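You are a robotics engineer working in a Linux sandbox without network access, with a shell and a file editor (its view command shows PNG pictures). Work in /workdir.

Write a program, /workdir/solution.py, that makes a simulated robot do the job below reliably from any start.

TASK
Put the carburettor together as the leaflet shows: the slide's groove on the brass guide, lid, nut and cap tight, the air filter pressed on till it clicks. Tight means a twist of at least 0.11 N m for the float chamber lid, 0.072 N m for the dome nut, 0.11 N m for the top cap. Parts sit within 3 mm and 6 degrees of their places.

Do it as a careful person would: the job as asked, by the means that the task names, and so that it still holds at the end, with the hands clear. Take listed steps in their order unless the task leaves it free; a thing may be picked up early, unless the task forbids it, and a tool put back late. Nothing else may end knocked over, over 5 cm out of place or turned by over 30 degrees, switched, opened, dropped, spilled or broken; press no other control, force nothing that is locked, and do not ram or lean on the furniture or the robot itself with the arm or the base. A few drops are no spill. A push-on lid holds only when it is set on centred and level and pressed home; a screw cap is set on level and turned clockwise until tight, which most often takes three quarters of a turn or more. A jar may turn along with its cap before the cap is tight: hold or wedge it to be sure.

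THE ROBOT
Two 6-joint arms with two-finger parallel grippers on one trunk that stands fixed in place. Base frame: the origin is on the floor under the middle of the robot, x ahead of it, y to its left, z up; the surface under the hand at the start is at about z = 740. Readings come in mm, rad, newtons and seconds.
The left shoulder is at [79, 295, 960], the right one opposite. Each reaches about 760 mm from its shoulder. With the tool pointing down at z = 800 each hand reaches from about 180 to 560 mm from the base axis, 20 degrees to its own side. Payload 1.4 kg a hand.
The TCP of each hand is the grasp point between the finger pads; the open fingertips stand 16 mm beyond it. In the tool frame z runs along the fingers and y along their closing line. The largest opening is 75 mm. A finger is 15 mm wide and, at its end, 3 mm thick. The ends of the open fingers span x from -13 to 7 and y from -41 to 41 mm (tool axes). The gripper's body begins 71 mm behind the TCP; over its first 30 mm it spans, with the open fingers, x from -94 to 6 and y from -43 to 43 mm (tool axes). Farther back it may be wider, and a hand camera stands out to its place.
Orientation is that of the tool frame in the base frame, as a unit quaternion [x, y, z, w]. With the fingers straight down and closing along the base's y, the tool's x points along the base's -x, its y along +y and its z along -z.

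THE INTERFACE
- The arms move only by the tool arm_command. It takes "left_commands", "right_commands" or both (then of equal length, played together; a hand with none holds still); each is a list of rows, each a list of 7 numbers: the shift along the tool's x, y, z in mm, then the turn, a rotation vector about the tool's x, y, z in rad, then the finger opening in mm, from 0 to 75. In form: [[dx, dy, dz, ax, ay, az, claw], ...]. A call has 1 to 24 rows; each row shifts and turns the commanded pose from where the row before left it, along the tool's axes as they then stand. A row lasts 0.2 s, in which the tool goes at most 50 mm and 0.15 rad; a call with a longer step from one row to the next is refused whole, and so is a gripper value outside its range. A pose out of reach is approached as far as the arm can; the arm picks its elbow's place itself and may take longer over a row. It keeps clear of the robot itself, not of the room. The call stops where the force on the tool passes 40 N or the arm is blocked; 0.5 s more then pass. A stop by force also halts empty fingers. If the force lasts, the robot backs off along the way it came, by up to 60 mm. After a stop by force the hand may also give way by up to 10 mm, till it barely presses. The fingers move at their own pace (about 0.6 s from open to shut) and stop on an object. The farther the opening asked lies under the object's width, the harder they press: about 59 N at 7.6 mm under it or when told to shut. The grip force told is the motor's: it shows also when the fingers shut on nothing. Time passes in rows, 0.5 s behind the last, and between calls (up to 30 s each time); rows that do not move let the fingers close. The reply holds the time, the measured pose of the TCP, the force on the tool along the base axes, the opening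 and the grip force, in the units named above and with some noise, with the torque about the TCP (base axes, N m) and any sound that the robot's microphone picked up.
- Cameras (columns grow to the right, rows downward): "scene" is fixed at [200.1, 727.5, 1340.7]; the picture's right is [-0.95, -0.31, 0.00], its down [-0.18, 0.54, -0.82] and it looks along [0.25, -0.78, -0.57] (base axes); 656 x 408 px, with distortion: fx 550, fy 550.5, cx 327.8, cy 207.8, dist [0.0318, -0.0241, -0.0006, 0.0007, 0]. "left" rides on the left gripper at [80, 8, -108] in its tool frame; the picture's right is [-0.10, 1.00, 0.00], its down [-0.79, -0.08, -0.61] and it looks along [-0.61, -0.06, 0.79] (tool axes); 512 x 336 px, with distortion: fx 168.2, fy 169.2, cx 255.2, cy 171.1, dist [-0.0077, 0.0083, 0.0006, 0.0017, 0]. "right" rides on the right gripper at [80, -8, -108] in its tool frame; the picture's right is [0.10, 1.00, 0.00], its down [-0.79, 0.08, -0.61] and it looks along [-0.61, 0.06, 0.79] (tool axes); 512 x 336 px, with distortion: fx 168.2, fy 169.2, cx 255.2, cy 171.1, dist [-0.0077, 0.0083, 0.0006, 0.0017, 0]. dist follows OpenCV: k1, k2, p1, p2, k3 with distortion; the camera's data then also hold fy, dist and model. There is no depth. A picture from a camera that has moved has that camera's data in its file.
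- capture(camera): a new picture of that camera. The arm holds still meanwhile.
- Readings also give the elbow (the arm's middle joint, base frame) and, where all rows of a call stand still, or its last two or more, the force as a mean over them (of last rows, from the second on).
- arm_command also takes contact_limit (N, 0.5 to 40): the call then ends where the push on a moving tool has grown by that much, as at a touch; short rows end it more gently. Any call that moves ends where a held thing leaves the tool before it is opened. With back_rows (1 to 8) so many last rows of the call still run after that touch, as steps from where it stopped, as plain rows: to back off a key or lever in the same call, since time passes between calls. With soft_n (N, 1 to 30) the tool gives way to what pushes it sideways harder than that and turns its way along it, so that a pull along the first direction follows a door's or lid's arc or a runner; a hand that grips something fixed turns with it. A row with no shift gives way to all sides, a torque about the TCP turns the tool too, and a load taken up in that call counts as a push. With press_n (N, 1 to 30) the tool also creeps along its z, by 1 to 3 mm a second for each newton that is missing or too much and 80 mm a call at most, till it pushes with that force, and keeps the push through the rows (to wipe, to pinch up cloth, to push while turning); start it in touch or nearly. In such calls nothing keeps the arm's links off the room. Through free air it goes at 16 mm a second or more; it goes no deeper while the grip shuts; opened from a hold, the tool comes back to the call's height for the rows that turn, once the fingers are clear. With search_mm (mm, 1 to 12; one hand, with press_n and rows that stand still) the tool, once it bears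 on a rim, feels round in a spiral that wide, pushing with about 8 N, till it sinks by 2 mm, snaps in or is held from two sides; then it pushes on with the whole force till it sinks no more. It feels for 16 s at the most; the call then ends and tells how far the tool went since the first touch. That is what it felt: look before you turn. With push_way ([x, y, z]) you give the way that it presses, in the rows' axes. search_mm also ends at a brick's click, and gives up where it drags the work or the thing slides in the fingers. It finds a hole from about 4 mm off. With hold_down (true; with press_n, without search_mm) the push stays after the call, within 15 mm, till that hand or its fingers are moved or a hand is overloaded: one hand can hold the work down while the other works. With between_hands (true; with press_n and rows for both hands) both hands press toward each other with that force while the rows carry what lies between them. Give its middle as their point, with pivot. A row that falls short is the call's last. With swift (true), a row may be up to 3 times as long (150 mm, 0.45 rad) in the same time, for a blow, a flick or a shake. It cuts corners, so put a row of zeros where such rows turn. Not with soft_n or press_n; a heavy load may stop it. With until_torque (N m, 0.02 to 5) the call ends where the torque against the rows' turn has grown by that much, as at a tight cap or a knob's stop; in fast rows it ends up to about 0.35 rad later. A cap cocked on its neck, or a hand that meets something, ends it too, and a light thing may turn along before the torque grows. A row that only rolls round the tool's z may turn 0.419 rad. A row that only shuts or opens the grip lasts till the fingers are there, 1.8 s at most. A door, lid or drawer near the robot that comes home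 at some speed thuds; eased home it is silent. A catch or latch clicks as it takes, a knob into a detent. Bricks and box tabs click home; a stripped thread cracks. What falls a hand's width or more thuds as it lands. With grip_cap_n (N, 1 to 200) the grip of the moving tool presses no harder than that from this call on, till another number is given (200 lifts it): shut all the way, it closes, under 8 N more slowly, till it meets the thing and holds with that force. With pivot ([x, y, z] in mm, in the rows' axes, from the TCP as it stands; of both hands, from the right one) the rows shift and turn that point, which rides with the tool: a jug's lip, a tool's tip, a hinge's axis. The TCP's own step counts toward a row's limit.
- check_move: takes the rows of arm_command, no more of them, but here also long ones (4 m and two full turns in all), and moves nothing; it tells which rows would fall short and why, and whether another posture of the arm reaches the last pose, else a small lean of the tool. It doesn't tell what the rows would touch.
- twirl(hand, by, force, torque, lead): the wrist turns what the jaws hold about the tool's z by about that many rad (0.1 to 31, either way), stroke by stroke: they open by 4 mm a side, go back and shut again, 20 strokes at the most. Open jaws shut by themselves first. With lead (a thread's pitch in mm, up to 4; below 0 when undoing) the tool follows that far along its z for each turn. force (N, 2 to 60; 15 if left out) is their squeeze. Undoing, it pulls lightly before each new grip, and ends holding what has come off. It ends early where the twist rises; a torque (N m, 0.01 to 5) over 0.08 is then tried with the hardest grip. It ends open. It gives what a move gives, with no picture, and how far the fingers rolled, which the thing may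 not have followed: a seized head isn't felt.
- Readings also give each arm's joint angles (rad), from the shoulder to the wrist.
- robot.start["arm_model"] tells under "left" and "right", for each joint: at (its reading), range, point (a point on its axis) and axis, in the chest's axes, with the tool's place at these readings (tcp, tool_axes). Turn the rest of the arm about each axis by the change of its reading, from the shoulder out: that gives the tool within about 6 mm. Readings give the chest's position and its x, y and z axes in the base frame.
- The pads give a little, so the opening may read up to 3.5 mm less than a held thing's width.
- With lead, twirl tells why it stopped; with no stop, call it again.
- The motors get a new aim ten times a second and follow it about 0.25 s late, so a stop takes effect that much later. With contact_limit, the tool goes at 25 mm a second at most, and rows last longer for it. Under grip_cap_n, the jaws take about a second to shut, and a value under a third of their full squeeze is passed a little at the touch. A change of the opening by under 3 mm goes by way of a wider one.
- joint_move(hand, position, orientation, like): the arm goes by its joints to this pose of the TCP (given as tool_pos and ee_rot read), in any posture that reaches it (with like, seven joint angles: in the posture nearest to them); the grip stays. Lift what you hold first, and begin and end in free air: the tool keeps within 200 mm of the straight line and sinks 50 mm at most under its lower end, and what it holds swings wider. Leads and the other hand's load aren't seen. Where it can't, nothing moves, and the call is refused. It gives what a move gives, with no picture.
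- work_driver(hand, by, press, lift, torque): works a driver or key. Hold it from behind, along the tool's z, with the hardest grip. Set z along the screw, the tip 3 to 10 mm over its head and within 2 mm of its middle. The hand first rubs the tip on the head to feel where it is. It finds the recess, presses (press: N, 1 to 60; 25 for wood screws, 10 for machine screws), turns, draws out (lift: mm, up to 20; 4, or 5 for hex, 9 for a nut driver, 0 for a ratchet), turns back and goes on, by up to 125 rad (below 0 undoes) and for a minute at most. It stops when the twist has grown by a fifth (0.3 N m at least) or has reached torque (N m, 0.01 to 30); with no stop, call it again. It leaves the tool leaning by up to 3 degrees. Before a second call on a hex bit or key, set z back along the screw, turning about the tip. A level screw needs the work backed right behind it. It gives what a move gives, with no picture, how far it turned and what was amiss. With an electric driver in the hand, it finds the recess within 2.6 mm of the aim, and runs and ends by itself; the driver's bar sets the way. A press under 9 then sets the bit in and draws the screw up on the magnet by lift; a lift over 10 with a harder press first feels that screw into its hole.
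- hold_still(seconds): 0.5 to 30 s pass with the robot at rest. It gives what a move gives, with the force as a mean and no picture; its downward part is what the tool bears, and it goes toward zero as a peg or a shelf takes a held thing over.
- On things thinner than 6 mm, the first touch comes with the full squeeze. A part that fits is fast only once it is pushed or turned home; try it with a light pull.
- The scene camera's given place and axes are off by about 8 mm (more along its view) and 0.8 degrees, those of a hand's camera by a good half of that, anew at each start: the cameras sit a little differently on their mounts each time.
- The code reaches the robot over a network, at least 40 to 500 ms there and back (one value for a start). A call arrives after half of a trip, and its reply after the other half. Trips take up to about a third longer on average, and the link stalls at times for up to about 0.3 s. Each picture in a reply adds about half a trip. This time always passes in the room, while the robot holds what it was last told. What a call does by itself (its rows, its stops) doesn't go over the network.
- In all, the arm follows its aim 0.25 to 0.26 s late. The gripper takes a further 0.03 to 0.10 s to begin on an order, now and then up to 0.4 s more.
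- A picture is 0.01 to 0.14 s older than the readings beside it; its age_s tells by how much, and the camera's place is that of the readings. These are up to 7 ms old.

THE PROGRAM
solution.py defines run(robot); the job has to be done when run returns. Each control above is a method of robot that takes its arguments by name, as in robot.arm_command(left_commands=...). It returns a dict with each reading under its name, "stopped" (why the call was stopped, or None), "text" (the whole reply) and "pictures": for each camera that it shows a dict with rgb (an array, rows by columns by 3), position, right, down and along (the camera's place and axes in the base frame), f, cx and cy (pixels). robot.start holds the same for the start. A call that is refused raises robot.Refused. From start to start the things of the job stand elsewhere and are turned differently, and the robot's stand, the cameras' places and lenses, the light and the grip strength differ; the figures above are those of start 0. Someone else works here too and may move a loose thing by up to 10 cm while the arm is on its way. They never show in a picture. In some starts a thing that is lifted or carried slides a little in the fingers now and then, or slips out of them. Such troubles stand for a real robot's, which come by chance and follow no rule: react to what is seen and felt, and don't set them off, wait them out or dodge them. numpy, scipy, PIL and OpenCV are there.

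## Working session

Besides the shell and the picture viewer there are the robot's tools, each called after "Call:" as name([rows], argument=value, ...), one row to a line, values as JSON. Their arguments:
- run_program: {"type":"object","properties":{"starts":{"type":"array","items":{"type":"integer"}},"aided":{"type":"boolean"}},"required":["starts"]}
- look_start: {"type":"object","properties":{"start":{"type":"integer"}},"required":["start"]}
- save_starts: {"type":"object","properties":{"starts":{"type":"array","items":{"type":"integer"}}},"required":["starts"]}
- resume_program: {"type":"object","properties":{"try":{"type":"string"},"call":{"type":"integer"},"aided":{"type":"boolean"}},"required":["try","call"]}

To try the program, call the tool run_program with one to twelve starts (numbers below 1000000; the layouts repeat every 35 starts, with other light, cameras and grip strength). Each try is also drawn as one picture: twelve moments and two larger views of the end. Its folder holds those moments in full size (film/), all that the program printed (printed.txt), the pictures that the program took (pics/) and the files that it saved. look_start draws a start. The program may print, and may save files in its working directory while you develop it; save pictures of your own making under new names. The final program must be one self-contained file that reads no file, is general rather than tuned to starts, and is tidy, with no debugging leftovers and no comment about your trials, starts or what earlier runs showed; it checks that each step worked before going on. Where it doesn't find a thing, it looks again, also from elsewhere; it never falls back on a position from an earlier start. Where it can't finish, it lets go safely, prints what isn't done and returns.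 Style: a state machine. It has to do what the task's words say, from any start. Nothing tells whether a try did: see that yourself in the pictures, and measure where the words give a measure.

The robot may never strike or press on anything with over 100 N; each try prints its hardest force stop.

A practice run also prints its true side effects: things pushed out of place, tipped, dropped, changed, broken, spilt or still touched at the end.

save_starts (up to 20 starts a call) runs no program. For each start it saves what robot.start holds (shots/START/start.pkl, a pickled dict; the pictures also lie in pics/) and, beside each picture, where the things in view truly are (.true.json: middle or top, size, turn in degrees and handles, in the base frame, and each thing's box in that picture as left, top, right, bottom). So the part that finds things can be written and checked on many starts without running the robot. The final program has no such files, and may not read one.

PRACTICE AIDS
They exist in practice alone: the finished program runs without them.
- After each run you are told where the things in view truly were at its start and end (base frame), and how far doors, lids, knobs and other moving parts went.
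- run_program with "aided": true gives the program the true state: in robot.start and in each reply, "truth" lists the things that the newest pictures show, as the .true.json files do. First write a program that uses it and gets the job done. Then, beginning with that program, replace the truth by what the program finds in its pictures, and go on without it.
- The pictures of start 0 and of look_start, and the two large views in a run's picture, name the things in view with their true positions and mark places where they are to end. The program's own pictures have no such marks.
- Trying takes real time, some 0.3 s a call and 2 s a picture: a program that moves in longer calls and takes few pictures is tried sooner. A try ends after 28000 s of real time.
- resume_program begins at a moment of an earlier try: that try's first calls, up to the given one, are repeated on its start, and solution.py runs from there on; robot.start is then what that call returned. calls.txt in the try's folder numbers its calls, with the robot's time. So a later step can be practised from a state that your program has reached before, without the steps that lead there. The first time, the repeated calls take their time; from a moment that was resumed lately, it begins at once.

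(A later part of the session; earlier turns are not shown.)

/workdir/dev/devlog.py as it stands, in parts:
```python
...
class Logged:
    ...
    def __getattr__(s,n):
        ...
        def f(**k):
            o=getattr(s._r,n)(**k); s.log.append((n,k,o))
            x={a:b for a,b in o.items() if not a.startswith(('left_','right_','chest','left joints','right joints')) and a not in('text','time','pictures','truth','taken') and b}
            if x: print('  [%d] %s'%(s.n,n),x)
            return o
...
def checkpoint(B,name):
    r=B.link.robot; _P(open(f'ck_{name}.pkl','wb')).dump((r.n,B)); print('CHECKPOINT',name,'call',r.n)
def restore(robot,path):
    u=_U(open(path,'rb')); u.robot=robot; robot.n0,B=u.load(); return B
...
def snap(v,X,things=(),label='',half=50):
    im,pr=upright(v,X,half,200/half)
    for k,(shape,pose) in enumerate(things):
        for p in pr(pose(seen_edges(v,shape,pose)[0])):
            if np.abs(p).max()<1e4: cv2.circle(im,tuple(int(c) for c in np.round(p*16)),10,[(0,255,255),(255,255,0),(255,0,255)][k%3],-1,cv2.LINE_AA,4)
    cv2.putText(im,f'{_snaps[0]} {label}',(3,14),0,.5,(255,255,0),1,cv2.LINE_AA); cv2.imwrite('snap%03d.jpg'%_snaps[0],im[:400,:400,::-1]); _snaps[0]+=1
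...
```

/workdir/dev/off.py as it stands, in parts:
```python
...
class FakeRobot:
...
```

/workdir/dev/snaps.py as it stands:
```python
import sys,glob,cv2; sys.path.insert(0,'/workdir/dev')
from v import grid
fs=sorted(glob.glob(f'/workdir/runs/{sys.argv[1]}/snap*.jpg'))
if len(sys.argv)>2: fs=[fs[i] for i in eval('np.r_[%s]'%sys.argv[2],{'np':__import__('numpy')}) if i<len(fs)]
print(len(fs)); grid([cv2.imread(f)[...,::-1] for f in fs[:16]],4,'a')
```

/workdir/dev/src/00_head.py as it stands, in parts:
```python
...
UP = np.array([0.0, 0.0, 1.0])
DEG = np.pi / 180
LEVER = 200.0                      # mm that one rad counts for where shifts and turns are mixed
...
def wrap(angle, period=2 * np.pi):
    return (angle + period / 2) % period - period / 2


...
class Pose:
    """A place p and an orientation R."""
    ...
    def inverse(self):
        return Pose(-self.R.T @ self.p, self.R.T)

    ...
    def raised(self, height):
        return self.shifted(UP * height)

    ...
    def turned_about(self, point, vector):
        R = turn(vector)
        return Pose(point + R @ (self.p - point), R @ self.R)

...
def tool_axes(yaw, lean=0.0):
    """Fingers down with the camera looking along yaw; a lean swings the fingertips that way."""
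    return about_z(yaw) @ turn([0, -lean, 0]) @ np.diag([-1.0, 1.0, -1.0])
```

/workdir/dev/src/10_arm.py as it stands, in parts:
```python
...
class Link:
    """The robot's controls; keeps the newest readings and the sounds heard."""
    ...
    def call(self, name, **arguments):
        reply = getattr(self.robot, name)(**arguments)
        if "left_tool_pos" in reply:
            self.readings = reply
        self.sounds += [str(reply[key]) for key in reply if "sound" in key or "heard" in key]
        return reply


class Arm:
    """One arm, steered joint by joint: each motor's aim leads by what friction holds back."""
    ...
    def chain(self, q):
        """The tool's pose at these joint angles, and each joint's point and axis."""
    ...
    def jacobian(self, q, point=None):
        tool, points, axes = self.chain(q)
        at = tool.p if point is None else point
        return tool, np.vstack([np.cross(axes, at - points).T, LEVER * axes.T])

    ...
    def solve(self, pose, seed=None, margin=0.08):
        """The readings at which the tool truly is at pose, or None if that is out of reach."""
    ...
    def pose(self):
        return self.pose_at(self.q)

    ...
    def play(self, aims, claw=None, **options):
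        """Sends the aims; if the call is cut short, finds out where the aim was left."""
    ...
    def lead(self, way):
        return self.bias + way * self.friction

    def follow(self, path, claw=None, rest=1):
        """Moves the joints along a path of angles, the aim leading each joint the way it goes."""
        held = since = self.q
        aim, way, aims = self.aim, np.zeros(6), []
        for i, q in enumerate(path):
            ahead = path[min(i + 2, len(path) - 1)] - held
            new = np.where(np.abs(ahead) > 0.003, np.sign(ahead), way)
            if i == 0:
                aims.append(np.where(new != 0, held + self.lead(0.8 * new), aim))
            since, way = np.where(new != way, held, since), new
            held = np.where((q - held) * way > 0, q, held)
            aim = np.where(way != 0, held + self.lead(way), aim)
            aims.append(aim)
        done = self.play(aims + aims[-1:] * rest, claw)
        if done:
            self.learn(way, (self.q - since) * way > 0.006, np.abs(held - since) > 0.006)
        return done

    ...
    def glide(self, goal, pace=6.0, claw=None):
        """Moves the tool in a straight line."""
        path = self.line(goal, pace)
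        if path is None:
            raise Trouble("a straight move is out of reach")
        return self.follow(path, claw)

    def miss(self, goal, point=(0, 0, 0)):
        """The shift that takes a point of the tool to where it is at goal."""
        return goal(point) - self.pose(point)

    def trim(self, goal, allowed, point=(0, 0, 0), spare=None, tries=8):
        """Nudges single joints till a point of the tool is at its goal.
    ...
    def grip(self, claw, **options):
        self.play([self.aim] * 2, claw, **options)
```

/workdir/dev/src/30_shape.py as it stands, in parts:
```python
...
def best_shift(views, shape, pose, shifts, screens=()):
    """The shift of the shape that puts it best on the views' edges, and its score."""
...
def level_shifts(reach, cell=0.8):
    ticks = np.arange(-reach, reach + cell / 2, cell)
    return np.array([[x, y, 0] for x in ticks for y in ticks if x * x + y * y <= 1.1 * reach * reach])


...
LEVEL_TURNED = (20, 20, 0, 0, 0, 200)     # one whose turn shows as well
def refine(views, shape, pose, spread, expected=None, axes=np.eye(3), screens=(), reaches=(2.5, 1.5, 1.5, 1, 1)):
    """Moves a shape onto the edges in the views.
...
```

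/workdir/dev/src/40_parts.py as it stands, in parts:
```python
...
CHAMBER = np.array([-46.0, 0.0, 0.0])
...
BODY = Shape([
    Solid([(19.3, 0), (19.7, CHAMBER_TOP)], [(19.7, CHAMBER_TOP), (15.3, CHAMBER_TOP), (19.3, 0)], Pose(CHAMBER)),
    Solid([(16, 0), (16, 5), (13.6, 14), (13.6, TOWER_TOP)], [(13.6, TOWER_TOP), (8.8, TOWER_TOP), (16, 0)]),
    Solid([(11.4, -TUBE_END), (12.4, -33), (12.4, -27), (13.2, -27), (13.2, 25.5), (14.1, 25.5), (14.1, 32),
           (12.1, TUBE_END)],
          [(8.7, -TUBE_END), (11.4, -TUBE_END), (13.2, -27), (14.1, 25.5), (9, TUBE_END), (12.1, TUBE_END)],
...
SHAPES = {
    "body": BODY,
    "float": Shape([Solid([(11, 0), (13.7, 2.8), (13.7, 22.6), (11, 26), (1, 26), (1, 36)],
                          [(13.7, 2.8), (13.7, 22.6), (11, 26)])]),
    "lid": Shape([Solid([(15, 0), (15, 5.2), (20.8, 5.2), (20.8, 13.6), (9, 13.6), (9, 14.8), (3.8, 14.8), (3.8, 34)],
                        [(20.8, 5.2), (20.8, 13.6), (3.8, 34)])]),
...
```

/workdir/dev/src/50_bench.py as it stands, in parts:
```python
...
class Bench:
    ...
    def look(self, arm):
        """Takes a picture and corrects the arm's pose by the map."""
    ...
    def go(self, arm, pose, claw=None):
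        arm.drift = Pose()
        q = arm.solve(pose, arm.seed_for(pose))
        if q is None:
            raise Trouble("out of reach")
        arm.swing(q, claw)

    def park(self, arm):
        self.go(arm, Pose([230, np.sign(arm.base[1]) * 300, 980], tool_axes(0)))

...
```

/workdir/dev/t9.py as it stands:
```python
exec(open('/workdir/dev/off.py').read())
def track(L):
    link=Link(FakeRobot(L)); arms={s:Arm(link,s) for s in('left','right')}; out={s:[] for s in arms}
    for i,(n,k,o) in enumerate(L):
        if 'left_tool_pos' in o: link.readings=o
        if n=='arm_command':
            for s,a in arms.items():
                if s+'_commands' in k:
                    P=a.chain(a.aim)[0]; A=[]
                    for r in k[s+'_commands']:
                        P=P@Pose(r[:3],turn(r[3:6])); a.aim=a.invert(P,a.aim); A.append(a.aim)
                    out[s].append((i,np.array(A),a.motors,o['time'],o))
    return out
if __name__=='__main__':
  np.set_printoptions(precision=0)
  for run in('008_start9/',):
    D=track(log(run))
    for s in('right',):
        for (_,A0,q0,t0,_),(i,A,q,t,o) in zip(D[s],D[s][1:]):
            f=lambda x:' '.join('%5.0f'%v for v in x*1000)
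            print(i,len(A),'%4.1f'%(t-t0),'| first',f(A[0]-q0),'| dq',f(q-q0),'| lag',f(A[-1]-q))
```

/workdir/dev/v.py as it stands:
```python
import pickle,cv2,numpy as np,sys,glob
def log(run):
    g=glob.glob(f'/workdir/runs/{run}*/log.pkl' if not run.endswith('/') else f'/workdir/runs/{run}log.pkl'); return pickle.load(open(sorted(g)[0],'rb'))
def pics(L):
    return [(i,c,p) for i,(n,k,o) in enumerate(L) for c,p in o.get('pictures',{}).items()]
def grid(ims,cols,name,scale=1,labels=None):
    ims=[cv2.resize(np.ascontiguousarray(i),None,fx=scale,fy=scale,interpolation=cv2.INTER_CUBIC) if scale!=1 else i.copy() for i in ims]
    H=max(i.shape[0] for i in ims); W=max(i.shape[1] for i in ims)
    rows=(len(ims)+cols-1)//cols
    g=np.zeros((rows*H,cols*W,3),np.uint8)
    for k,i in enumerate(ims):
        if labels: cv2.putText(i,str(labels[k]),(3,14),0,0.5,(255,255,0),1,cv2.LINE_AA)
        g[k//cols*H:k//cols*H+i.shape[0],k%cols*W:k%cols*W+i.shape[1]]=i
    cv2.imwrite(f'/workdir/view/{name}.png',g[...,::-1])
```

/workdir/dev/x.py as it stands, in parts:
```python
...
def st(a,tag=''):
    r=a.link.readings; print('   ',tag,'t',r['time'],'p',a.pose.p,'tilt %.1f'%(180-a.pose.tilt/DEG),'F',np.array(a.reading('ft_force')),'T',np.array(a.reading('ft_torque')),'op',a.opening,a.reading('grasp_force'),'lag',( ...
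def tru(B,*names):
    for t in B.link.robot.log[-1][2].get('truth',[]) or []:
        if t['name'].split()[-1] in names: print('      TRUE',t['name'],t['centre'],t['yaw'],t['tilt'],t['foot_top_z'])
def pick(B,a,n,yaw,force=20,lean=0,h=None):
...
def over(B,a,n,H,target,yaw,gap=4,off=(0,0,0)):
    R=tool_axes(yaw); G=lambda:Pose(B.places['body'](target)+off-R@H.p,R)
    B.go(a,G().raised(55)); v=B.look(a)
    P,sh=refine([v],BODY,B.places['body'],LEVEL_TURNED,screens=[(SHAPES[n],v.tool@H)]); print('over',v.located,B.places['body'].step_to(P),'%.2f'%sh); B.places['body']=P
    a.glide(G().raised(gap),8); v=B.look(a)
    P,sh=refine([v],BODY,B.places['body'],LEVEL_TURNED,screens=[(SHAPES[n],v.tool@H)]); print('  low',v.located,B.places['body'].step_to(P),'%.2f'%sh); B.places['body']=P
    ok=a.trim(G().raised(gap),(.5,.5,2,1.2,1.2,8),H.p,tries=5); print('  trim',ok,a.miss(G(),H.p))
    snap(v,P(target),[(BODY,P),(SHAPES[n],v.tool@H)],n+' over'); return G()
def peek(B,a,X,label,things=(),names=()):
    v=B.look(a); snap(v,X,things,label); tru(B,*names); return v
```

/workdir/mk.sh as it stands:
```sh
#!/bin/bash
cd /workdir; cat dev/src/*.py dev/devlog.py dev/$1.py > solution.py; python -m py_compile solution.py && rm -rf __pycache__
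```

View /workdir/view/a.png

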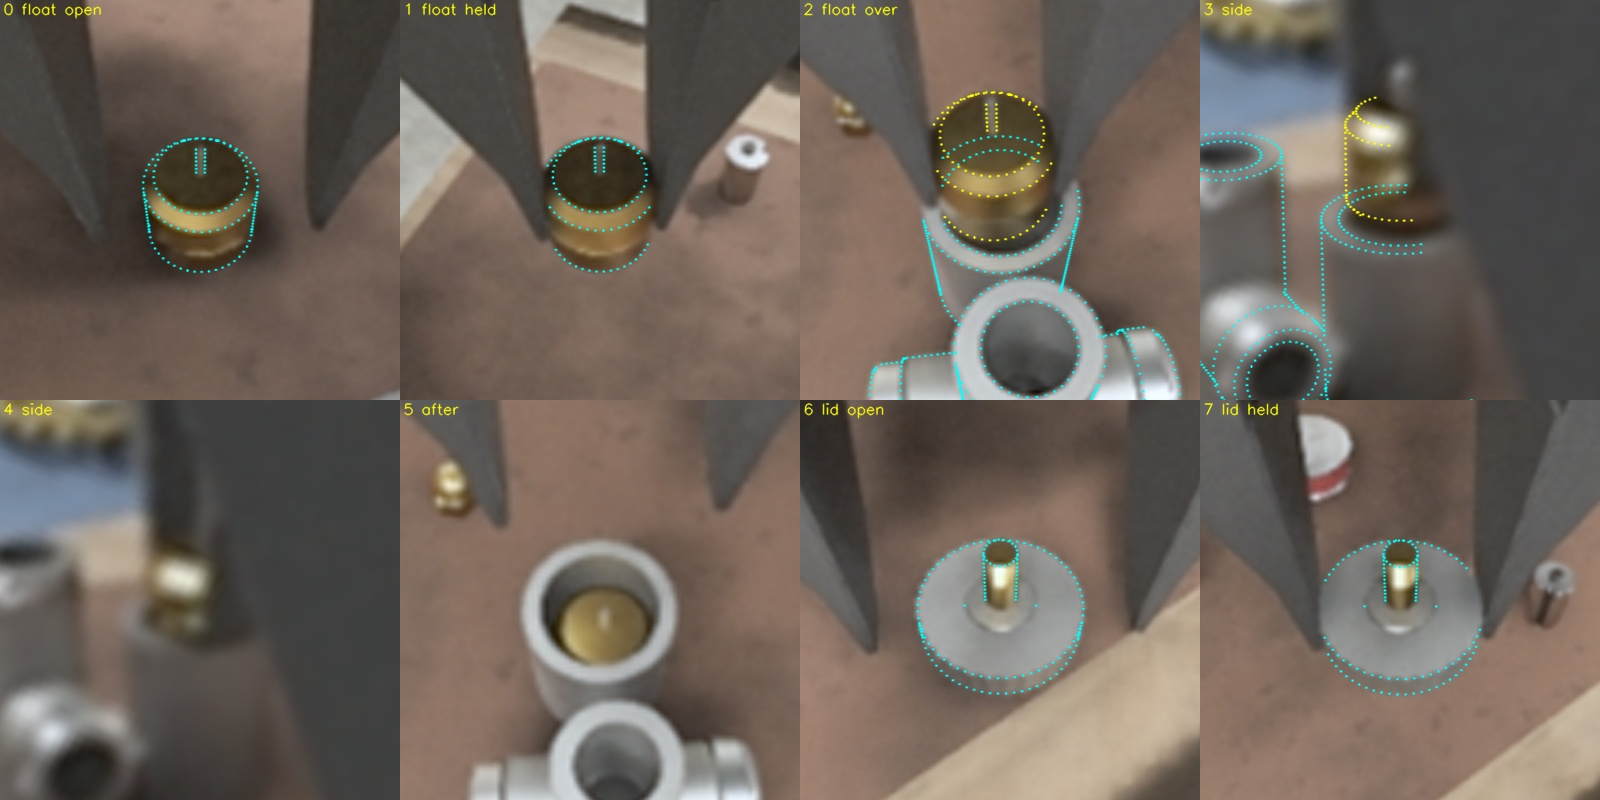

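```bash
cd /workdir && cat > dev/t10.py <<'E'
exec(open('/workdir/dev/t9.py').read().split("if __name__")[0])
L=log('009_start9/'); D=track(L); link=Link(FakeRobot(L))
for s in D:
    a=Arm(link,s); X=[];Y=[]
    for i,A,q,t,o in D[s]:
        J=a.jacobian(q)[1]; tau=J.T@np.r_[np.array(o[s+'_ft_force'])/1000,np.array(o[s+'_ft_torque'])/LEVER]
        X.append(-tau/a.STIFFNESS);Y.append(A[-1]-q)
    X=np.array(X);Y=np.array(Y); k=(X*Y).sum(0)/(X*X).sum(0); print(s,k,1000*(Y-X).mean(0),1000*(Y-X).std(0))
L=log('012_start0/')
for i in (16,17,18): print(L[i][0],L[i][2]['text'][-900:] if L[i][0]!='x' else '', L[i][1] if L[i][0]=='joint_move' else '')
E
python dev/t10.py
cat > dev/e6.py <<'E'
exec(open('/workdir/dev/x.py').read())
def main(robot):
    B=restore(robot,'/workdir/runs/012_start0/ck_float.pkl'); L,R=B.arms; body=B.places['body']; X=body(CHAMBER+[0,0,55])
    L.glide(L.pose.raised(35),12); B.go(R,Pose([400,-100,850],tool_axes(70*DEG,35*DEG))); B.park(R)
    H=pick(B,L,'lid',-30*DEG,force=40)
    G=over(B,L,'lid',H,CHAMBER+[0,0,50],45*DEG); B.H=H; B.G=G
    checkpoint(B,'lidover')
    L.glide(G.raised(-10),2); st(L,'in'); print(L.miss(G,H.p)); peek(B,L,X,'in',(),('lid','body'))
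    checkpoint(B,'lidin')
    for k in range(4):
        r=B.link.call('twirl',hand='left',by=1.5,force=30,torque=.15,lead=1.5); st(L,'twirled'); peek(B,L,X,'tw',(),('lid','body'))
    print(r['text'][-500:])
E
./mk.sh e6
```

```text
left [ 0.97 -0.27  0.46  0.04  0.39  0.51] [ 1.28  2.45  3.96 17.54  0.81 -4.11] [  4.86  28.61  16.07 165.75  18.71  14.2 ]
right [ 0.89 -0.33  0.39  0.05  0.46  0.33] [ 0.31 10.03  7.73 49.69 -0.36 -9.85] [  4.38  28.66  20.18 181.51  18.19  19.19]
arm_command _ee_rot: [0.967, 0.254, -0.017, -0.032]
left_ft_force: [0.4, 1.2, -4.0]
left_ft_torque: [0.04, -0.11, 0.02]
left_opening: 26.6
left_grasp_force: 15.8
left_joint angles: [0.892, 0.977, 0.0, 0.853, 1.382, 1.564, -1.737]
left_elbow: [210.0, 114.0, 1108.0]
right_tool_pos: [328.2, -227.6, 922.6]
right_ee_rot: [-0.233, 0.967, 0.06, 0.086]
right_ft_force: [-8.6, -4.3, -1.8]
right_ft_torque: [0.12, 0.02, -0.1]
right_opening: 74.9
right_grasp_force: 0.0
right_joint angles: [0.229, 0.049, 0.0, 1.99, 0.93, 1.452, -0.234]
right_elbow: [92.1, -293.0, 1223.9]
right hand out of reach, approached as far as the arm can: row 17 (row 17: the arm would meet the other arm; short by 12.0 mm and 0.052 rad)
right joints allow a turn about the tool's z of: [0.0, -1.92]
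the left forearm leant on something, up to 4 N
chest position: [0.0, -0.1, 960.1]
chest axes: [[1.0, 0.0, 0.0], [0.0, 1.0, 0.0], [0.0, 0.0, 1.0]] 
joint_move time: 126.6
left_tool_pos: [395.1, -47.7, 862.4]
left_ee_rot: [0.967, 0.254, -0.017, -0.032]
left_ft_force: [0.0, 0.5, -3.5]
left_ft_torque: [0.01, -0.12, 0.01]
left_opening: 26.6
left_grasp_force: 16.1
left_joint angles: [0.892, 0.977, 0.0, 0.853, 1.382, 1.564, -1.737]
left_elbow: [210.0, 114.0, 1108.0]
right_tool_pos: [327.6, -227.9, 922.7]
right_ee_rot: [-0.232, 0.967, 0.059, 0.085]
right_ft_force: [-0.1, 0.3, 1.3]
right_ft_torque: [0.01, -0.07, -0.01]
right_opening: 74.9
right_grasp_force: 0.1
right_joint angles: [0.229, 0.047, 0.0, 1.991, 0.932, 1.452, -0.234]
right_elbow: [92.1, -293.0, 1223.9]
chest position: [0.0, -0.1, 960.1]
chest axes: [[1.0, 0.0, 0.0], [0.0, 1.0, 0.0], [0.0, 0.0, 1.0]] {'hand': 'right', 'position': [328.2020099710358, -227.61509820475464, 922.6062962489591], 'orientation': [-0.23327394009423713, 0.96679513561988, 0.0590304520917168, 0.08605719226477035], 'like': [0.22941922992843128, 0.04915664328753435, 0.0, 1.9901111776116005, 0.9299648228849078, 1.4517543099910895, -0.23393918186927543]}
arm_command time: 132.0
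left_tool_pos: [433.5, 110.1, 870.1]
left_ee_rot: [0.334, 0.942, 0.011, -0.031]
left_ft_force: [10.8, -6.3, 0.0]
left_ft_torque: [-0.04, 0.13, -0.04]
left_opening: 26.6
left_grasp_force: 15.9
left_joint angles: [0.494, 0.895, 0.0, 0.988, 1.323, 1.583, -0.187]
left_elbow: [258.9, 193.1, 1125.0]
right_tool_pos: [327.6, -228.0, 922.7]
right_ee_rot: [-0.232, 0.967, 0.059, 0.085]
right_ft_force: [1.2, -0.2, -1.2]
right_ft_torque: [-0.04, 0.04, -0.02]
right_opening: 74.9
right_grasp_force: 0.1
right_joint angles: [0.229, 0.047, 0.0, 1.991, 0.932, 1.452, -0.234]
right_elbow: [92.1, -293.0, 1223.9]
left joints allow a turn about the tool's z of: [1.92, -2.269]
chest position: [0.0, -0.1, 960.1]
chest axes: [[1.0, 0.0, 0.0], [0.0, 1.0, 0.0], [0.0, 0.0, 1.0]] 
```

Call:
resume_program(try="012_start0", call=67, aided=true)

```text
start 0: the program ran to its end; ended at 360 s after 37 calls; force stops 0; side effects: none; picture: runs/013_start0/film.png
truly, at the start (base frame, mm): carburettor body middle [416.0, 129.0, 778.0], turned 180.0 degrees; brass float middle [384.0, -61.0, 758.0], turned 13.0 degrees; fuel union middle [295.0, 170.0, 745.0], turned 158.0 degrees; throttle slide middle [287.0, -36.0, 757.0], turned 119.0 degrees; slide spring middle [496.0, -111.0, 755.0], turned -169.0 degrees; float chamber lid middle [266.0, 62.0, 757.0], turned 159.0 degrees; dome nut middle [509.0, 177.0, 748.0], turned 75.0 degrees; top cap middle [523.0, -29.0, 754.0], turned -26.0 degrees; air filter middle [431.0, 10.0, 754.0], turned -180.0 degrees; sprocket middle [525.0, 390.0, 761.0], turned -70.0 degrees; wheel hub middle [525.0, 555.0, 768.0], turned -90.0 degrees
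truly, at the end (base frame, mm): carburettor body middle [416.0, 133.0, 778.0], turned 177.0 degrees; fuel union middle [295.0, 170.0, 745.0], turned 158.0 degrees; throttle slide middle [287.0, -36.0, 757.0], turned 119.0 degrees; slide spring middle [496.0, -111.0, 755.0], turned -169.0 degrees; float chamber lid middle [442.0, 136.0, 805.0], turned 150.0 degrees; dome nut middle [509.0, 177.0, 748.0], turned 75.0 degrees; top cap middle [523.0, -29.0, 754.0], turned -26.0 degrees; air filter middle [431.0, 10.0, 754.0], turned -180.0 degrees; sprocket middle [525.0, 390.0, 761.0], turned -70.0 degrees; carburettor leaflet middle [753.0, 73.0, 873.0], turned -86.0 degrees; wheel hub middle [525.0, 555.0, 768.0], turned -90.0 degrees
  0.45  0.    0.    0.   -2.52] 0.59
  low 221 [ 0.04 -0.04  0.    0.    0.    0.3 ] 0.48
  trim False [ 0.38 -0.67 -1.78]
CHECKPOINT lidover call 94
    in t 208.3 p [449.98 133.02 809.88] tilt 0.7 F [2.3 1.5 6.3] T [ 0.03  0.29 -0.12] op 40.3 33.8 lag [ 15.  31.  19. -31.  25.  18.]
[-2.51 -0.19  1.02]
      TRUE carburettor body [418.0, 129.0, 778.0] 179.0 1 [740.0, 817.0]
      TRUE float chamber lid [444.0, 133.0, 806.0] -124.0 1 [788.0, 823.0]
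CHECKPOINT lidin call 96
  [97] twirl {'stopped': 'the grip shut on nothing', 'fingers rolled': 0.07, 'strokes': 1}
    twirled t 256.0 p [444.34 133.47 835.72] tilt 0.6 F [ 2.  -1.2  1.5] T [ 0.03  0.04 -0.03] op 6.1 31.0 lag [ -58.  -23.  226. -187.   26.  917.]
      TRUE carburettor body [419.0, 129.0, 778.0] -179.0 0 [740.0, 816.0]
      TRUE float chamber lid [445.0, 134.0, 805.0] -126.0 0 [788.0, 822.0]
  [99] twirl {'fingers rolled': 1.501, 'strokes': 2}
    twirled t 263.6 p [450.63 136.45 836.37] tilt 0.8 F [ 6.4 -1.4  0.9] T [0.05 0.03 0.1 ] op 13.3 0.1 lag [-165.   86.   29.  -97.   25. 2289.]
      TRUE carburettor body [420.0, 130.0, 778.0] 179.0 0 [740.0, 816.0]
      TRUE float chamber lid [446.0, 133.0, 805.0] 152.0 0 [788.0, 822.0]
  [101] twirl {'stopped': 'the arm has no room for the strokes', 'fingers rolled': 0.052, 'strokes': 3}
    twirled t 300.7 p [455.04 135.7  820.33] tilt 0.7 F [ 3.3 -0.4  1. ] T [-0.11  0.15  0.11] op 6.8 31.4 lag [-166.  179. -196.   30.   12. 3125.]
      TRUE carburettor body [417.0, 131.0, 778.0] 177.0 0 [740.0, 816.0]
      TRUE float chamber lid [443.0, 134.0, 805.0] 150.0 0 [788.0, 822.0]
  [103] twirl {'fingers rolled': 0.035, 'strokes': 2}
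    twirled t 360.3 p [455.69 135.67 806.94] tilt 1.6 F [-2.4  2.1  2. ] T [-0.02  0.04  0.05] op 74.9 0.1 lag [-169.  133. -176.   36.   -2. 3123.]
      TRUE carburettor body [416.0, 133.0, 778.0] 177.0 0 [740.0, 816.0]
      TRUE float chamber lid [442.0, 136.0, 805.0] 150.0 0 [788.0, 822.0]
_elbow: [232.0, 207.1, 1156.9]
right_tool_pos: [228.3, -303.2, 989.1]
right_ee_rot: [-0.025, 0.999, -0.01, 0.032]
right_ft_force: [1.8, 0.1, -0.4]
right_mean force: [0.77, 0.09, -0.35]
right_ft_torque: [0.05, -0.06, 0.03]
right_opening: 74.9
right_grasp_force: 0.1
right_joint angles: [0.012, -0.288, 0.0, 2.026, 1.34, 1.592, -0.038]
right_elbow: [5.1, -301.0, 1213.0]
chest position: [0.0, -0.1, 960.1]
chest axes: [[1.0, 0.0, 0.0], [0.0, 1.0, 0.0], [0.0, 0.0, 1.0]]
fingers rolled: 0.035
strokes: 2
calls 104 pics 11 real 188 s cpu 4
```

```bash
cd /workdir && python dev/snaps.py 013_start0; grep -n -i "leant\|sound\|click" runs/013_start0/printed.txt; python - <<'E'
import sys; sys.path.insert(0,'/workdir/dev')
from v import *
L=log('013_start0/')
for n,k,o in L:
    if n=='twirl': print([l for l in o['text'].split('\n') if not l.startswith(('right','chest'))])
E
```

```text
8
['time: 256.0', 'left_tool_pos: [441.3, 138.9, 837.8]', 'left_ee_rot: [0.112, 0.993, 0.011, -0.024]', 'left_ft_force: [2.0, -1.2, 1.5]', 'left_mean force: [2.01, -0.56, 1.35]', 'left_ft_torque: [0.03, 0.04, -0.03]', 'left_opening: 6.1', 'left_grasp_force: 31.0', 'left_joint angles: [0.386, 0.88, 0.0, 1.141, 1.173, 1.58, 0.162]', 'left_elbow: [266.9, 216.0, 1128.0]', 'fingers rolled: 0.07', 'strokes: 1', 'stopped: the grip shut on nothing']
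['time: 263.6', 'left_tool_pos: [447.2, 140.4, 835.1]', 'left_ee_rot: [0.752, 0.658, -0.005, -0.028]', 'left_ft_force: [6.4, -1.4, 0.9]', 'left_mean force: [6.28, -2.44, 1.38]', 'left_ft_torque: [0.05, 0.03, 0.1]', 'left_opening: 13.3', 'left_grasp_force: 0.1', 'left_joint angles: [0.494, 0.775, 0.0, 1.339, 1.084, 1.58, -1.21]', 'left_elbow: [240.0, 203.1, 1149.1]', 'fingers rolled: 1.501', 'strokes: 2']
['time: 300.7', 'left_tool_pos: [450.1, 138.6, 818.8]', 'left_ee_rot: [0.955, 0.296, -0.014, -0.03]', 'left_ft_force: [3.3, -0.4, 1.0]', 'left_ft_torque: [-0.11, 0.15, 0.11]', 'left_opening: 6.8', 'left_grasp_force: 31.4', 'left_joint angles: [0.494, 0.681, 0.0, 1.564, 0.96, 1.593, -2.046]', 'left_elbow: [223.9, 212.0, 1165.0]', 'fingers rolled: 0.052', 'strokes: 3', 'stopped: the arm has no room for the strokes']
['time: 360.3', 'left_tool_pos: [451.6, 138.1, 805.2]', 'left_ee_rot: [0.955, 0.294, -0.018, -0.042]', 'left_ft_force: [-2.4, 2.1, 2.0]', 'left_mean force: [-1.46, 0.97, 2.58]', 'left_ft_torque: [-0.02, 0.04, 0.05]', 'left_opening: 74.9', 'left_grasp_force: 0.1', 'left_joint angles: [0.497, 0.728, 0.0, 1.545, 0.955, 1.604, -2.044]', 'left_elbow: [232.0, 207.1, 1156.9]', 'fingers rolled: 0.035', 'strokes: 2']
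```

View /workdir/view/a.png

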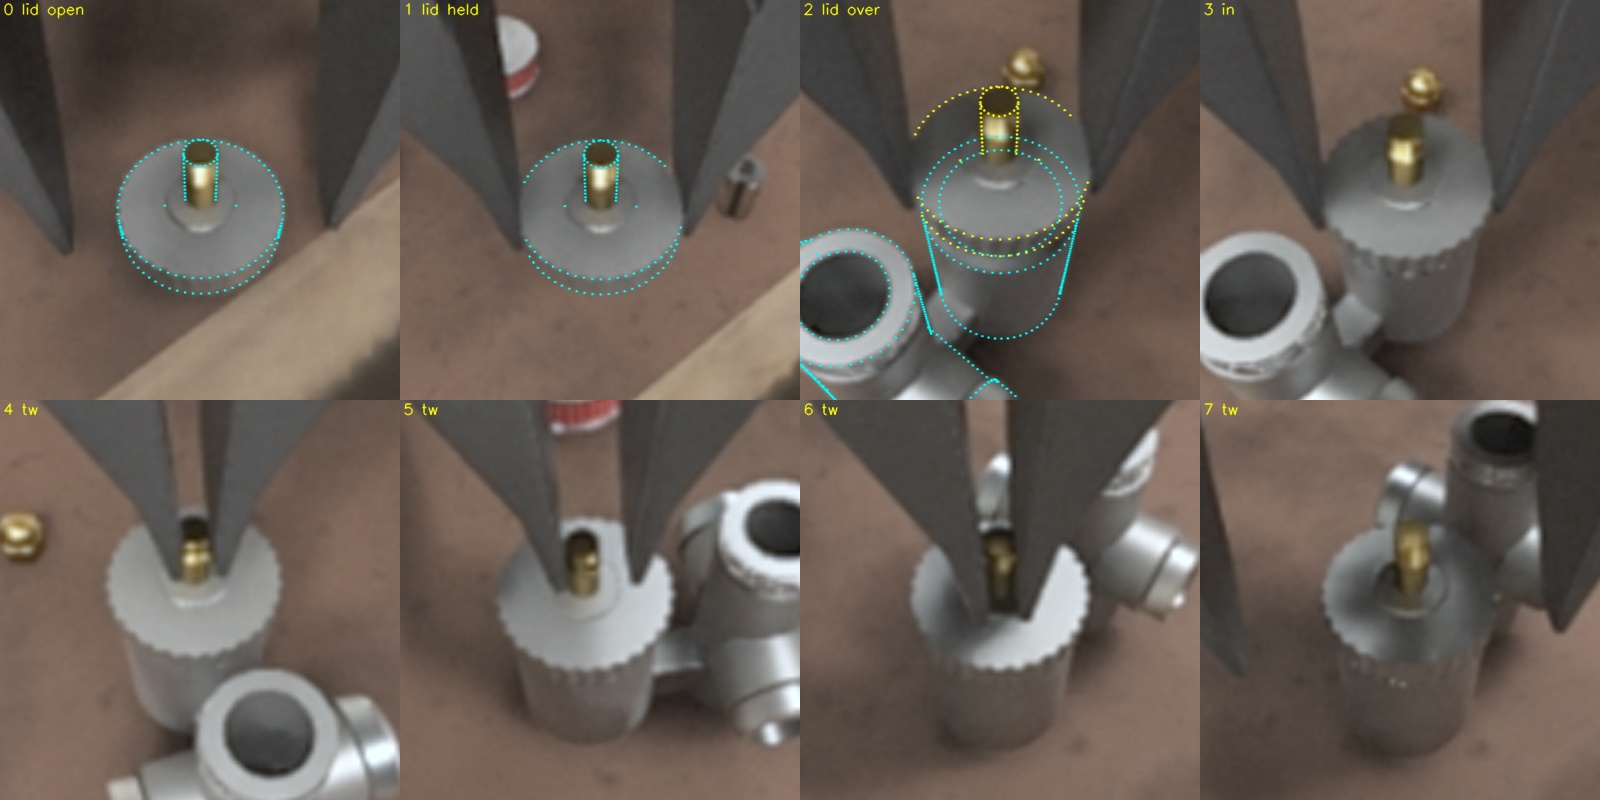

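```bash
cd /workdir
python - <<'E'
s=open('dev/devlog.py').read()
s=s.replace("            if x: print(","            for l in o.get('text','').split('\\n'):\n                if l and l.split(':')[0] not in o and n!='capture' and not l.startswith('truth'): x[l[:150]]=1\n            if x: print(")
open('dev/devlog.py','w').write(s)
s=open('dev/src/10_arm.py').read()
s=s.replace('''    def follow(self, path, claw=None, rest=1):
        """Moves the joints along a path of angles, the aim leading each joint the way it goes."""
        held = since = self.q
        aim, way, aims = self.aim, np.zeros(6), []
''','''    def strain(self, q, force, point):
        """How far the aims must lie beyond q for a point of the tool to push with a force."""
        J = self.jacobian(q + self.offsets, self.chain(q + self.offsets)[0](point))[1]
        return J[:3].T @ force / 1000 / self.STIFFNESS

    def push(self, path, forces, point, rest=1):
        """Moves along a path of angles while a point of the tool pushes with the forces."""
        aims, held, way = [], self.q, np.zeros(6)
        for i, (q, force) in enumerate(zip(path, forces)):
            ahead = path[min(i + 1, len(path) - 1)] - held
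            way = np.clip(0.5 * way + ahead / 0.008, -1, 1)
            aims.append(q + self.lead(0.8 * way) + self.strain(q, force, point))
            held = q
        return self.play(aims + aims[-1:] * rest)

    def relax(self, claw=None):
        """Puts the aims where the joints are, so that the arm pushes on nothing."""
        aim = self.q + self.bias
        self.play([(self.aim + aim) / 2, aim], claw)

    def follow(self, path, claw=None, rest=1):
        """Moves the joints along a path of angles, the aim leading each joint the way it goes."""
        held = since = self.q
        aim, way, aims = self.aim, np.zeros(6), []
''')
open('dev/src/10_arm.py','w').write(s)
E
cat >> dev/x.py <<'E'
def arc(a,centre,angle,step=.11):
    P=a.pose; q=a.q; n=int(abs(angle)/step)+1; path=[]
    for i in range(1,n+1):
        q=a.solve(P.turned_about(centre,UP*angle*i/n),q,0); path.append(q)
    return path
def rebody(B,a,screens=(),things=(),label=''):
    v=B.look(a); P0=B.places['body']; best=(-1,None)
    for d in np.arange(-100,31,4):
        Q=P0.turned_about(B.axis(),UP*d*DEG); Q,sc=best_shift([v],BODY,Q,level_shifts(6,1.5),screens=[(s,Q@p) for s,p in screens])
        if sc>best[0]: best=(sc,Q)
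    P,sh=refine([v],BODY,best[1],LEVEL_TURNED,screens=[(s,best[1]@p) for s,p in screens]); B.places['body']=P
    print('  body',v.located,'sh %.2f'%sh,P.p,'yaw %.1f'%(P.yaw/DEG)); snap(v,B.axis()+UP*50,[(BODY,P)]+[(s,P@p) for s,p in screens],label); return v
def strokes(B,a,n,at,z,y0,y1,forces,w,grip=40):
    B.axis=lambda:B.places['body'](at*[1,1,0]); first=True
    for F in forces:
        c=B.axis(); S=Pose(c+UP*z,tool_axes(B.places['body'].yaw+y0*DEG))
        if not first:
            a.follow(arc(a,c,wrap(S.yaw-a.pose.yaw) if 0 else (S.yaw-a.pose.yaw+.5)%(2*np.pi)-.5,.125)); a.trim(S,(1,1,1.5,1.5,1.5,8),tries=3); print('  miss',a.miss(S)); a.relax(); a.grip(0,grip_cap_n=grip)
        first=False; q=a.q; pt=a.pose.inverse()(c+UP*at[2]); f=-UP*F
        path=[q]*3+arc(a,c,-(y0-y1)*DEG); a.push(path,[f/3,2*f/3]+[f]*(len(path)-2),pt)
        print('F',F,'lag beyond strain',((a.aim-a.q-a.strain(a.q,f,pt))*1000).round()); st(a,'end'); a.relax()
        a.grip(w+9); rebody(B,a,[(SHAPES[n],Pose(at))],label=n); tru(B,n,'body')
    del B.axis
E
cat > dev/e6.py <<'E'
exec(open('/workdir/dev/x.py').read())
def main(robot):
    B=restore(robot,'/workdir/runs/013_start0/ck_lidin.pkl'); L,R=B.arms
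    strokes(B,L,'lid',CHAMBER+[0,0,47],69,225,135,[5,10,15,15,15,15,15],41.6)
    checkpoint(B,'lid'); L.glide(L.pose.raised(50),10); peek(B,L,L.pose.p-UP*60,'end')
E
./mk.sh e6
```

```text
(no output)
```

Call:
resume_program(try="013_start0", call=96, aided=true)

```text
start 0: the program ran to its end; ended at 310 s after 55 calls; force stops 0; side effects: none; picture: runs/014_start0/film.png
truly, at the start (base frame, mm): carburettor body middle [416.0, 129.0, 778.0], turned 180.0 degrees; brass float middle [384.0, -61.0, 758.0], turned 13.0 degrees; fuel union middle [295.0, 170.0, 745.0], turned 158.0 degrees; throttle slide middle [287.0, -36.0, 757.0], turned 119.0 degrees; slide spring middle [496.0, -111.0, 755.0], turned -169.0 degrees; float chamber lid middle [266.0, 62.0, 757.0], turned 159.0 degrees; dome nut middle [509.0, 177.0, 748.0], turned 75.0 degrees; top cap middle [523.0, -29.0, 754.0], turned -26.0 degrees; air filter middle [431.0, 10.0, 754.0], turned -180.0 degrees; sprocket middle [525.0, 390.0, 761.0], turned -70.0 degrees; wheel hub middle [525.0, 555.0, 768.0], turned -90.0 degrees
truly, at the end (base frame, mm): carburettor body middle [419.0, 129.0, 778.0], turned 174.0 degrees; fuel union middle [295.0, 170.0, 745.0], turned 158.0 degrees; throttle slide middle [287.0, -36.0, 757.0], turned 119.0 degrees; float chamber lid middle [445.0, 130.0, 803.0], turned -33.0 degrees; dome nut middle [509.0, 177.0, 748.0], turned 75.0 degrees; top cap middle [523.0, -29.0, 754.0], turned -26.0 degrees; air filter middle [431.0, 10.0, 754.0], turned -180.0 degrees; sprocket middle [525.0, 390.0, 761.0], turned -70.0 degrees; carburettor leaflet middle [753.0, 73.0, 873.0], turned -86.0 degrees; wheel hub middle [525.0, 555.0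, 768.0], turned -90.0 degrees
]
    end t 227.9 p [450.33 133.29 810.63] tilt 0.6 F [ 8.7 -3.7  9.3] T [-0.11 -0.2   0.09] op 40.3 35.5 lag [ 12.  26.  30. -57. -21. -21.]
  body 287 sh 0.46 [404.29 134.43 740.  ] yaw 176.4
      TRUE carburettor body [418.0, 129.0, 778.0] 177.0 0 [740.0, 816.0]
      TRUE float chamber lid [444.0, 132.0, 805.0] 57.0 0 [788.0, 822.0]
  miss [ 0.93 -0.8   0.73]
F 15 lag beyond strain [ 12. -27.   4. -13.  -2. -25.]
    end t 240.9 p [450.48 132.15 810.11] tilt 0.8 F [ 5.6 -0.6 12.8] T [-0.16 -0.3   0.12] op 40.3 34.7 lag [ 12.  51.  42. -71. -25. -26.]
  body 303 sh 0.47 [404.14 134.54 740.  ] yaw 176.3
      TRUE carburettor body [418.0, 129.0, 778.0] 177.0 0 [740.0, 816.0]
      TRUE float chamber lid [444.0, 132.0, 804.0] -33.0 0 [787.0, 821.0]
  miss [-0.66  0.47 -0.65]
F 15 lag beyond strain [ 14. -23.  -3.  -7.  -6. -19.]
    end t 256.2 p [450.88 131.52 811.31] tilt 1.2 F [ 8.5 -1.8 13.2] T [-0.16 -0.03  0.09] op 40.3 35.2 lag [ 14.  54.  35. -65. -28. -20.]
  body 295 sh 0.45 [404.9  134.69 740.  ] yaw 174.5
      TRUE carburettor body [418.0, 129.0, 778.0] 175.0 0 [740.0, 816.0]
      TRUE float chamber lid [444.0, 131.0, 804.0] -124.0 0 [787.0, 821.0]
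  miss [-0.35 -0.43 -1.39]
F 15 lag beyond strain [ 13. -24.  -5.  -2. -12. -18.]
    end t 270.7 p [451.28 131.21 812.  ] tilt 1.5 F [ 8.6 -3.  12.6] T [ 0.05 -0.08  0.09] op 40.3 35.0 lag [ 13.  54.  33. -60. -33. -19.]
  body 287 sh 0.47 [405.25 134.64 740.  ] yaw 174.4
      TRUE carburettor body [419.0, 129.0, 778.0] 175.0 0 [740.0, 816.0]
      TRUE float chamber lid [445.0, 130.0, 804.0] 146.0 0 [787.0, 821.0]
  miss [-0.14 -0.21  1.25]
F 15 lag beyond strain [ 12. -21. -12.   1. -12. -21.]
    end t 288.0 p [451.19 131.07 808.01] tilt 1.3 F [ 8.1 -2.5 12.8] T [ 0.02 -0.07  0.08] op 40.3 35.4 lag [ 12.  57.  27. -57. -32. -21.]
  body 307 sh 0.46 [405.26 134.66 740.  ] yaw 174.4
      TRUE carburettor body [419.0, 129.0, 778.0] 175.0 0 [740.0, 816.0]
      TRUE float chamber lid [445.0, 130.0, 804.0] 57.0 0 [787.0, 821.0]
  miss [ 0.14 -0.1   0.95]
F 15 lag beyond strain [ 15. -22.  -8.  -2. -12. -19.]
    end t 305.0 p [451.02 132.07 810.  ] tilt 1.7 F [10.1 -3.9 13.2] T [0.08 0.07 0.09] op 40.3 34.9 lag [ 15.  56.  31. -55. -33. -20.]
  body 299 sh 0.48 [405.6  134.69 740.  ] yaw 173.7
      TRUE carburettor body [419.0, 129.0, 778.0] 174.0 0 [740.0, 816.0]
      TRUE float chamber lid [445.0, 130.0, 803.0] -33.0 0 [786.0, 820.0]
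CHECKPOINT lid call 149
calls 151 pics 8 real 100 s cpu 5
```

```bash
cd /workdir && cat > dev/e6.py <<'E'
exec(open('/workdir/dev/x.py').read())
def main(robot):
    B=restore(robot,'/workdir/runs/014_start0/ck_lid.pkl'); L,R=B.arms
    strokes(B,L,'lid',CHAMBER+[0,0,46],67,225,135,[15]*7,41.6,first=False)
    checkpoint(B,'lid'); L.glide(L.pose.raised(50),10); peek(B,L,L.pose.p-UP*60,'end')
E
sed -i 's/forces,w,grip=40):/forces,w,grip=40,first=True):/; s/B.places\[.body.\](at\*\[1,1,0\]); first=True/B.places["body"](at*[1,1,0])/; s/; st(a,.end.); a.relax()/; a.relax()/' dev/x.py; ./mk.sh e6
```

```text
(no output)
```

Call:
resume_program(try="014_start0", call=149, aided=true)

```text
start 0: the program ran to its end; ended at 424 s after 64 calls; force stops 0; side effects: none; picture: runs/015_start0/film.png
truly, at the start (base frame, mm): carburettor body middle [416.0, 129.0, 778.0], turned 180.0 degrees; brass float middle [384.0, -61.0, 758.0], turned 13.0 degrees; fuel union middle [295.0, 170.0, 745.0], turned 158.0 degrees; throttle slide middle [287.0, -36.0, 757.0], turned 119.0 degrees; slide spring middle [496.0, -111.0, 755.0], turned -169.0 degrees; float chamber lid middle [266.0, 62.0, 757.0], turned 159.0 degrees; dome nut middle [509.0, 177.0, 748.0], turned 75.0 degrees; top cap middle [523.0, -29.0, 754.0], turned -26.0 degrees; air filter middle [431.0, 10.0, 754.0], turned -180.0 degrees; sprocket middle [525.0, 390.0, 761.0], turned -70.0 degrees; wheel hub middle [525.0, 555.0, 768.0], turned -90.0 degrees
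truly, at the end (base frame, mm): carburettor body middle [466.0, 141.0, 778.0], turned 6.0 degrees; fuel union middle [295.0, 170.0, 745.0], turned 158.0 degrees; throttle slide middle [287.0, -36.0, 757.0], turned 119.0 degrees; slide spring middle [496.0, -111.0, 755.0], turned -169.0 degrees; float chamber lid middle [441.0, 135.0, 802.0], turned 62.0 degrees; dome nut middle [509.0, 177.0, 748.0], turned 75.0 degrees; top cap middle [523.0, -29.0, 754.0], turned -26.0 degrees; air filter middle [431.0, 10.0, 754.0], turned -180.0 degrees; sprocket middle [525.0, 390.0, 761.0], turned -70.0 degrees; carburettor leaflet middle [753.0, 73.0, 873.0], turned -86.0 degrees; wheel hub middle [525.0, 555.0, 768.0], turned -90.0 degrees
  miss [ 0.84 -1.23  2.09]
F 15 lag beyond strain [ 11. -20. -11.  -2. -19. -25.]
  body 291 sh 0.44 [405.16 135.11 740.  ] yaw 174.4
      TRUE carburettor body [418.0, 129.0, 778.0] 174.0 0 [740.0, 816.0]
      TRUE float chamber lid [444.0, 131.0, 803.0] -123.0 0 [786.0, 820.0]
  miss [0.82 0.71 0.71]
F 15 lag beyond strain [ 15. -26.   0.  -5.  10. -17.]
  body 291 sh 0.45 [405.7  135.23 740.  ] yaw 173.3
      TRUE carburettor body [419.0, 129.0, 778.0] 173.0 0 [740.0, 816.0]
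      TRUE float chamber lid [445.0, 130.0, 803.0] 147.0 0 [786.0, 820.0]
  miss [-0.31 -0.77 -0.17]
F 15 lag beyond strain [ 11. -20.  -8.   2.  -4. -21.]
  body 294 sh 0.45 [405.7  135.22 740.  ] yaw 173.4
      TRUE carburettor body [419.0, 129.0, 778.0] 173.0 0 [740.0, 816.0]
      TRUE float chamber lid [445.0, 130.0, 803.0] 57.0 0 [786.0, 820.0]
  miss [-0.34 -0.91 -1.38]
F 15 lag beyond strain [ 12. -23.  -5.  -0.  -6. -21.]
  body 293 sh 0.45 [405.96 135.28 740.  ] yaw 173.0
      TRUE carburettor body [419.0, 129.0, 778.0] 173.0 0 [740.0, 816.0]
      TRUE float chamber lid [445.0, 130.0, 802.0] -32.0 0 [785.0, 819.0]
  miss [ 0.58 -0.23  1.07]
F 15 lag beyond strain [ 12. -26.   1.  -3.  -7. -31.]
  body 299 sh 0.47 [406.17 136.07 740.  ] yaw 171.9
      TRUE carburettor body [419.0, 129.0, 778.0] 172.0 0 [740.0, 816.0]
      TRUE float chamber lid [445.0, 130.0, 802.0] -121.0 0 [785.0, 819.0]
  miss [-0.25 -0.38  0.26]
F 15 lag beyond strain [ 12. -20. -11.  -3. -16. -39.]
  body 282 sh 0.47 [445.53 176.8  740.  ] yaw 94.0
      TRUE carburettor body [436.0, 156.0, 778.0] 95.0 0 [740.0, 816.0]
      TRUE float chamber lid [442.0, 131.0, 802.0] 150.0 0 [785.0, 819.0]
  miss [ 0.15  0.15 -0.47]
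F 15 lag beyond strain [  5. -23. -11.  -3.   6. -40.]
  body 211 sh 0.42 [493.62 139.1  740.  ] yaw 6.9
      TRUE carburettor body [466.0, 141.0, 778.0] 6.0 0 [740.0, 816.0]
      TRUE float chamber lid [441.0, 135.0, 802.0] 62.0 0 [785.0, 819.0]
CHECKPOINT lid call 211
calls 213 pics 8 real 179 s cpu 6
```

```bash
cd /workdir
ls runs | tail -4; python dev/snaps.py 015_start0; cat dev/x.py | tail -22
```

```text
012_start0
013_start0
014_start0
015_start0
8
    P=a.pose; q=a.q; n=int(abs(angle)/step)+1; path=[]
    for i in range(1,n+1):
        q=a.solve(P.turned_about(centre,UP*angle*i/n),q,0); path.append(q)
    return path
def rebody(B,a,screens=(),things=(),label=''):
    v=B.look(a); P0=B.places['body']; best=(-1,None)
    for d in np.arange(-100,31,4):
        Q=P0.turned_about(B.axis(),UP*d*DEG); Q,sc=best_shift([v],BODY,Q,level_shifts(6,1.5),screens=[(s,Q@p) for s,p in screens])
        if sc>best[0]: best=(sc,Q)
    P,sh=refine([v],BODY,best[1],LEVEL_TURNED,screens=[(s,best[1]@p) for s,p in screens]); B.places['body']=P
    print('  body',v.located,'sh %.2f'%sh,P.p,'yaw %.1f'%(P.yaw/DEG)); snap(v,B.axis()+UP*50,[(BODY,P)]+[(s,P@p) for s,p in screens],label); return v
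def strokes(B,a,n,at,z,y0,y1,forces,w,grip=40,first=True):
    B.axis=lambda:B.places["body"](at*[1,1,0])
    for F in forces:
        c=B.axis(); S=Pose(c+UP*z,tool_axes(B.places['body'].yaw+y0*DEG))
        if not first:
            a.follow(arc(a,c,wrap(S.yaw-a.pose.yaw) if 0 else (S.yaw-a.pose.yaw+.5)%(2*np.pi)-.5,.125)); a.trim(S,(1,1,1.5,1.5,1.5,8),tries=3); print('  miss',a.miss(S)); a.relax(); a.grip(0,grip_cap_n=grip)
        first=False; q=a.q; pt=a.pose.inverse()(c+UP*at[2]); f=-UP*F
        path=[q]*3+arc(a,c,-(y0-y1)*DEG); a.push(path,[f/3,2*f/3]+[f]*(len(path)-2),pt)
        print('F',F,'lag beyond strain',((a.aim-a.q-a.strain(a.q,f,pt))*1000).round()); a.relax()
        a.grip(w+9); rebody(B,a,[(SHAPES[n],Pose(at))],label=n); tru(B,n,'body')
    del B.axis
```

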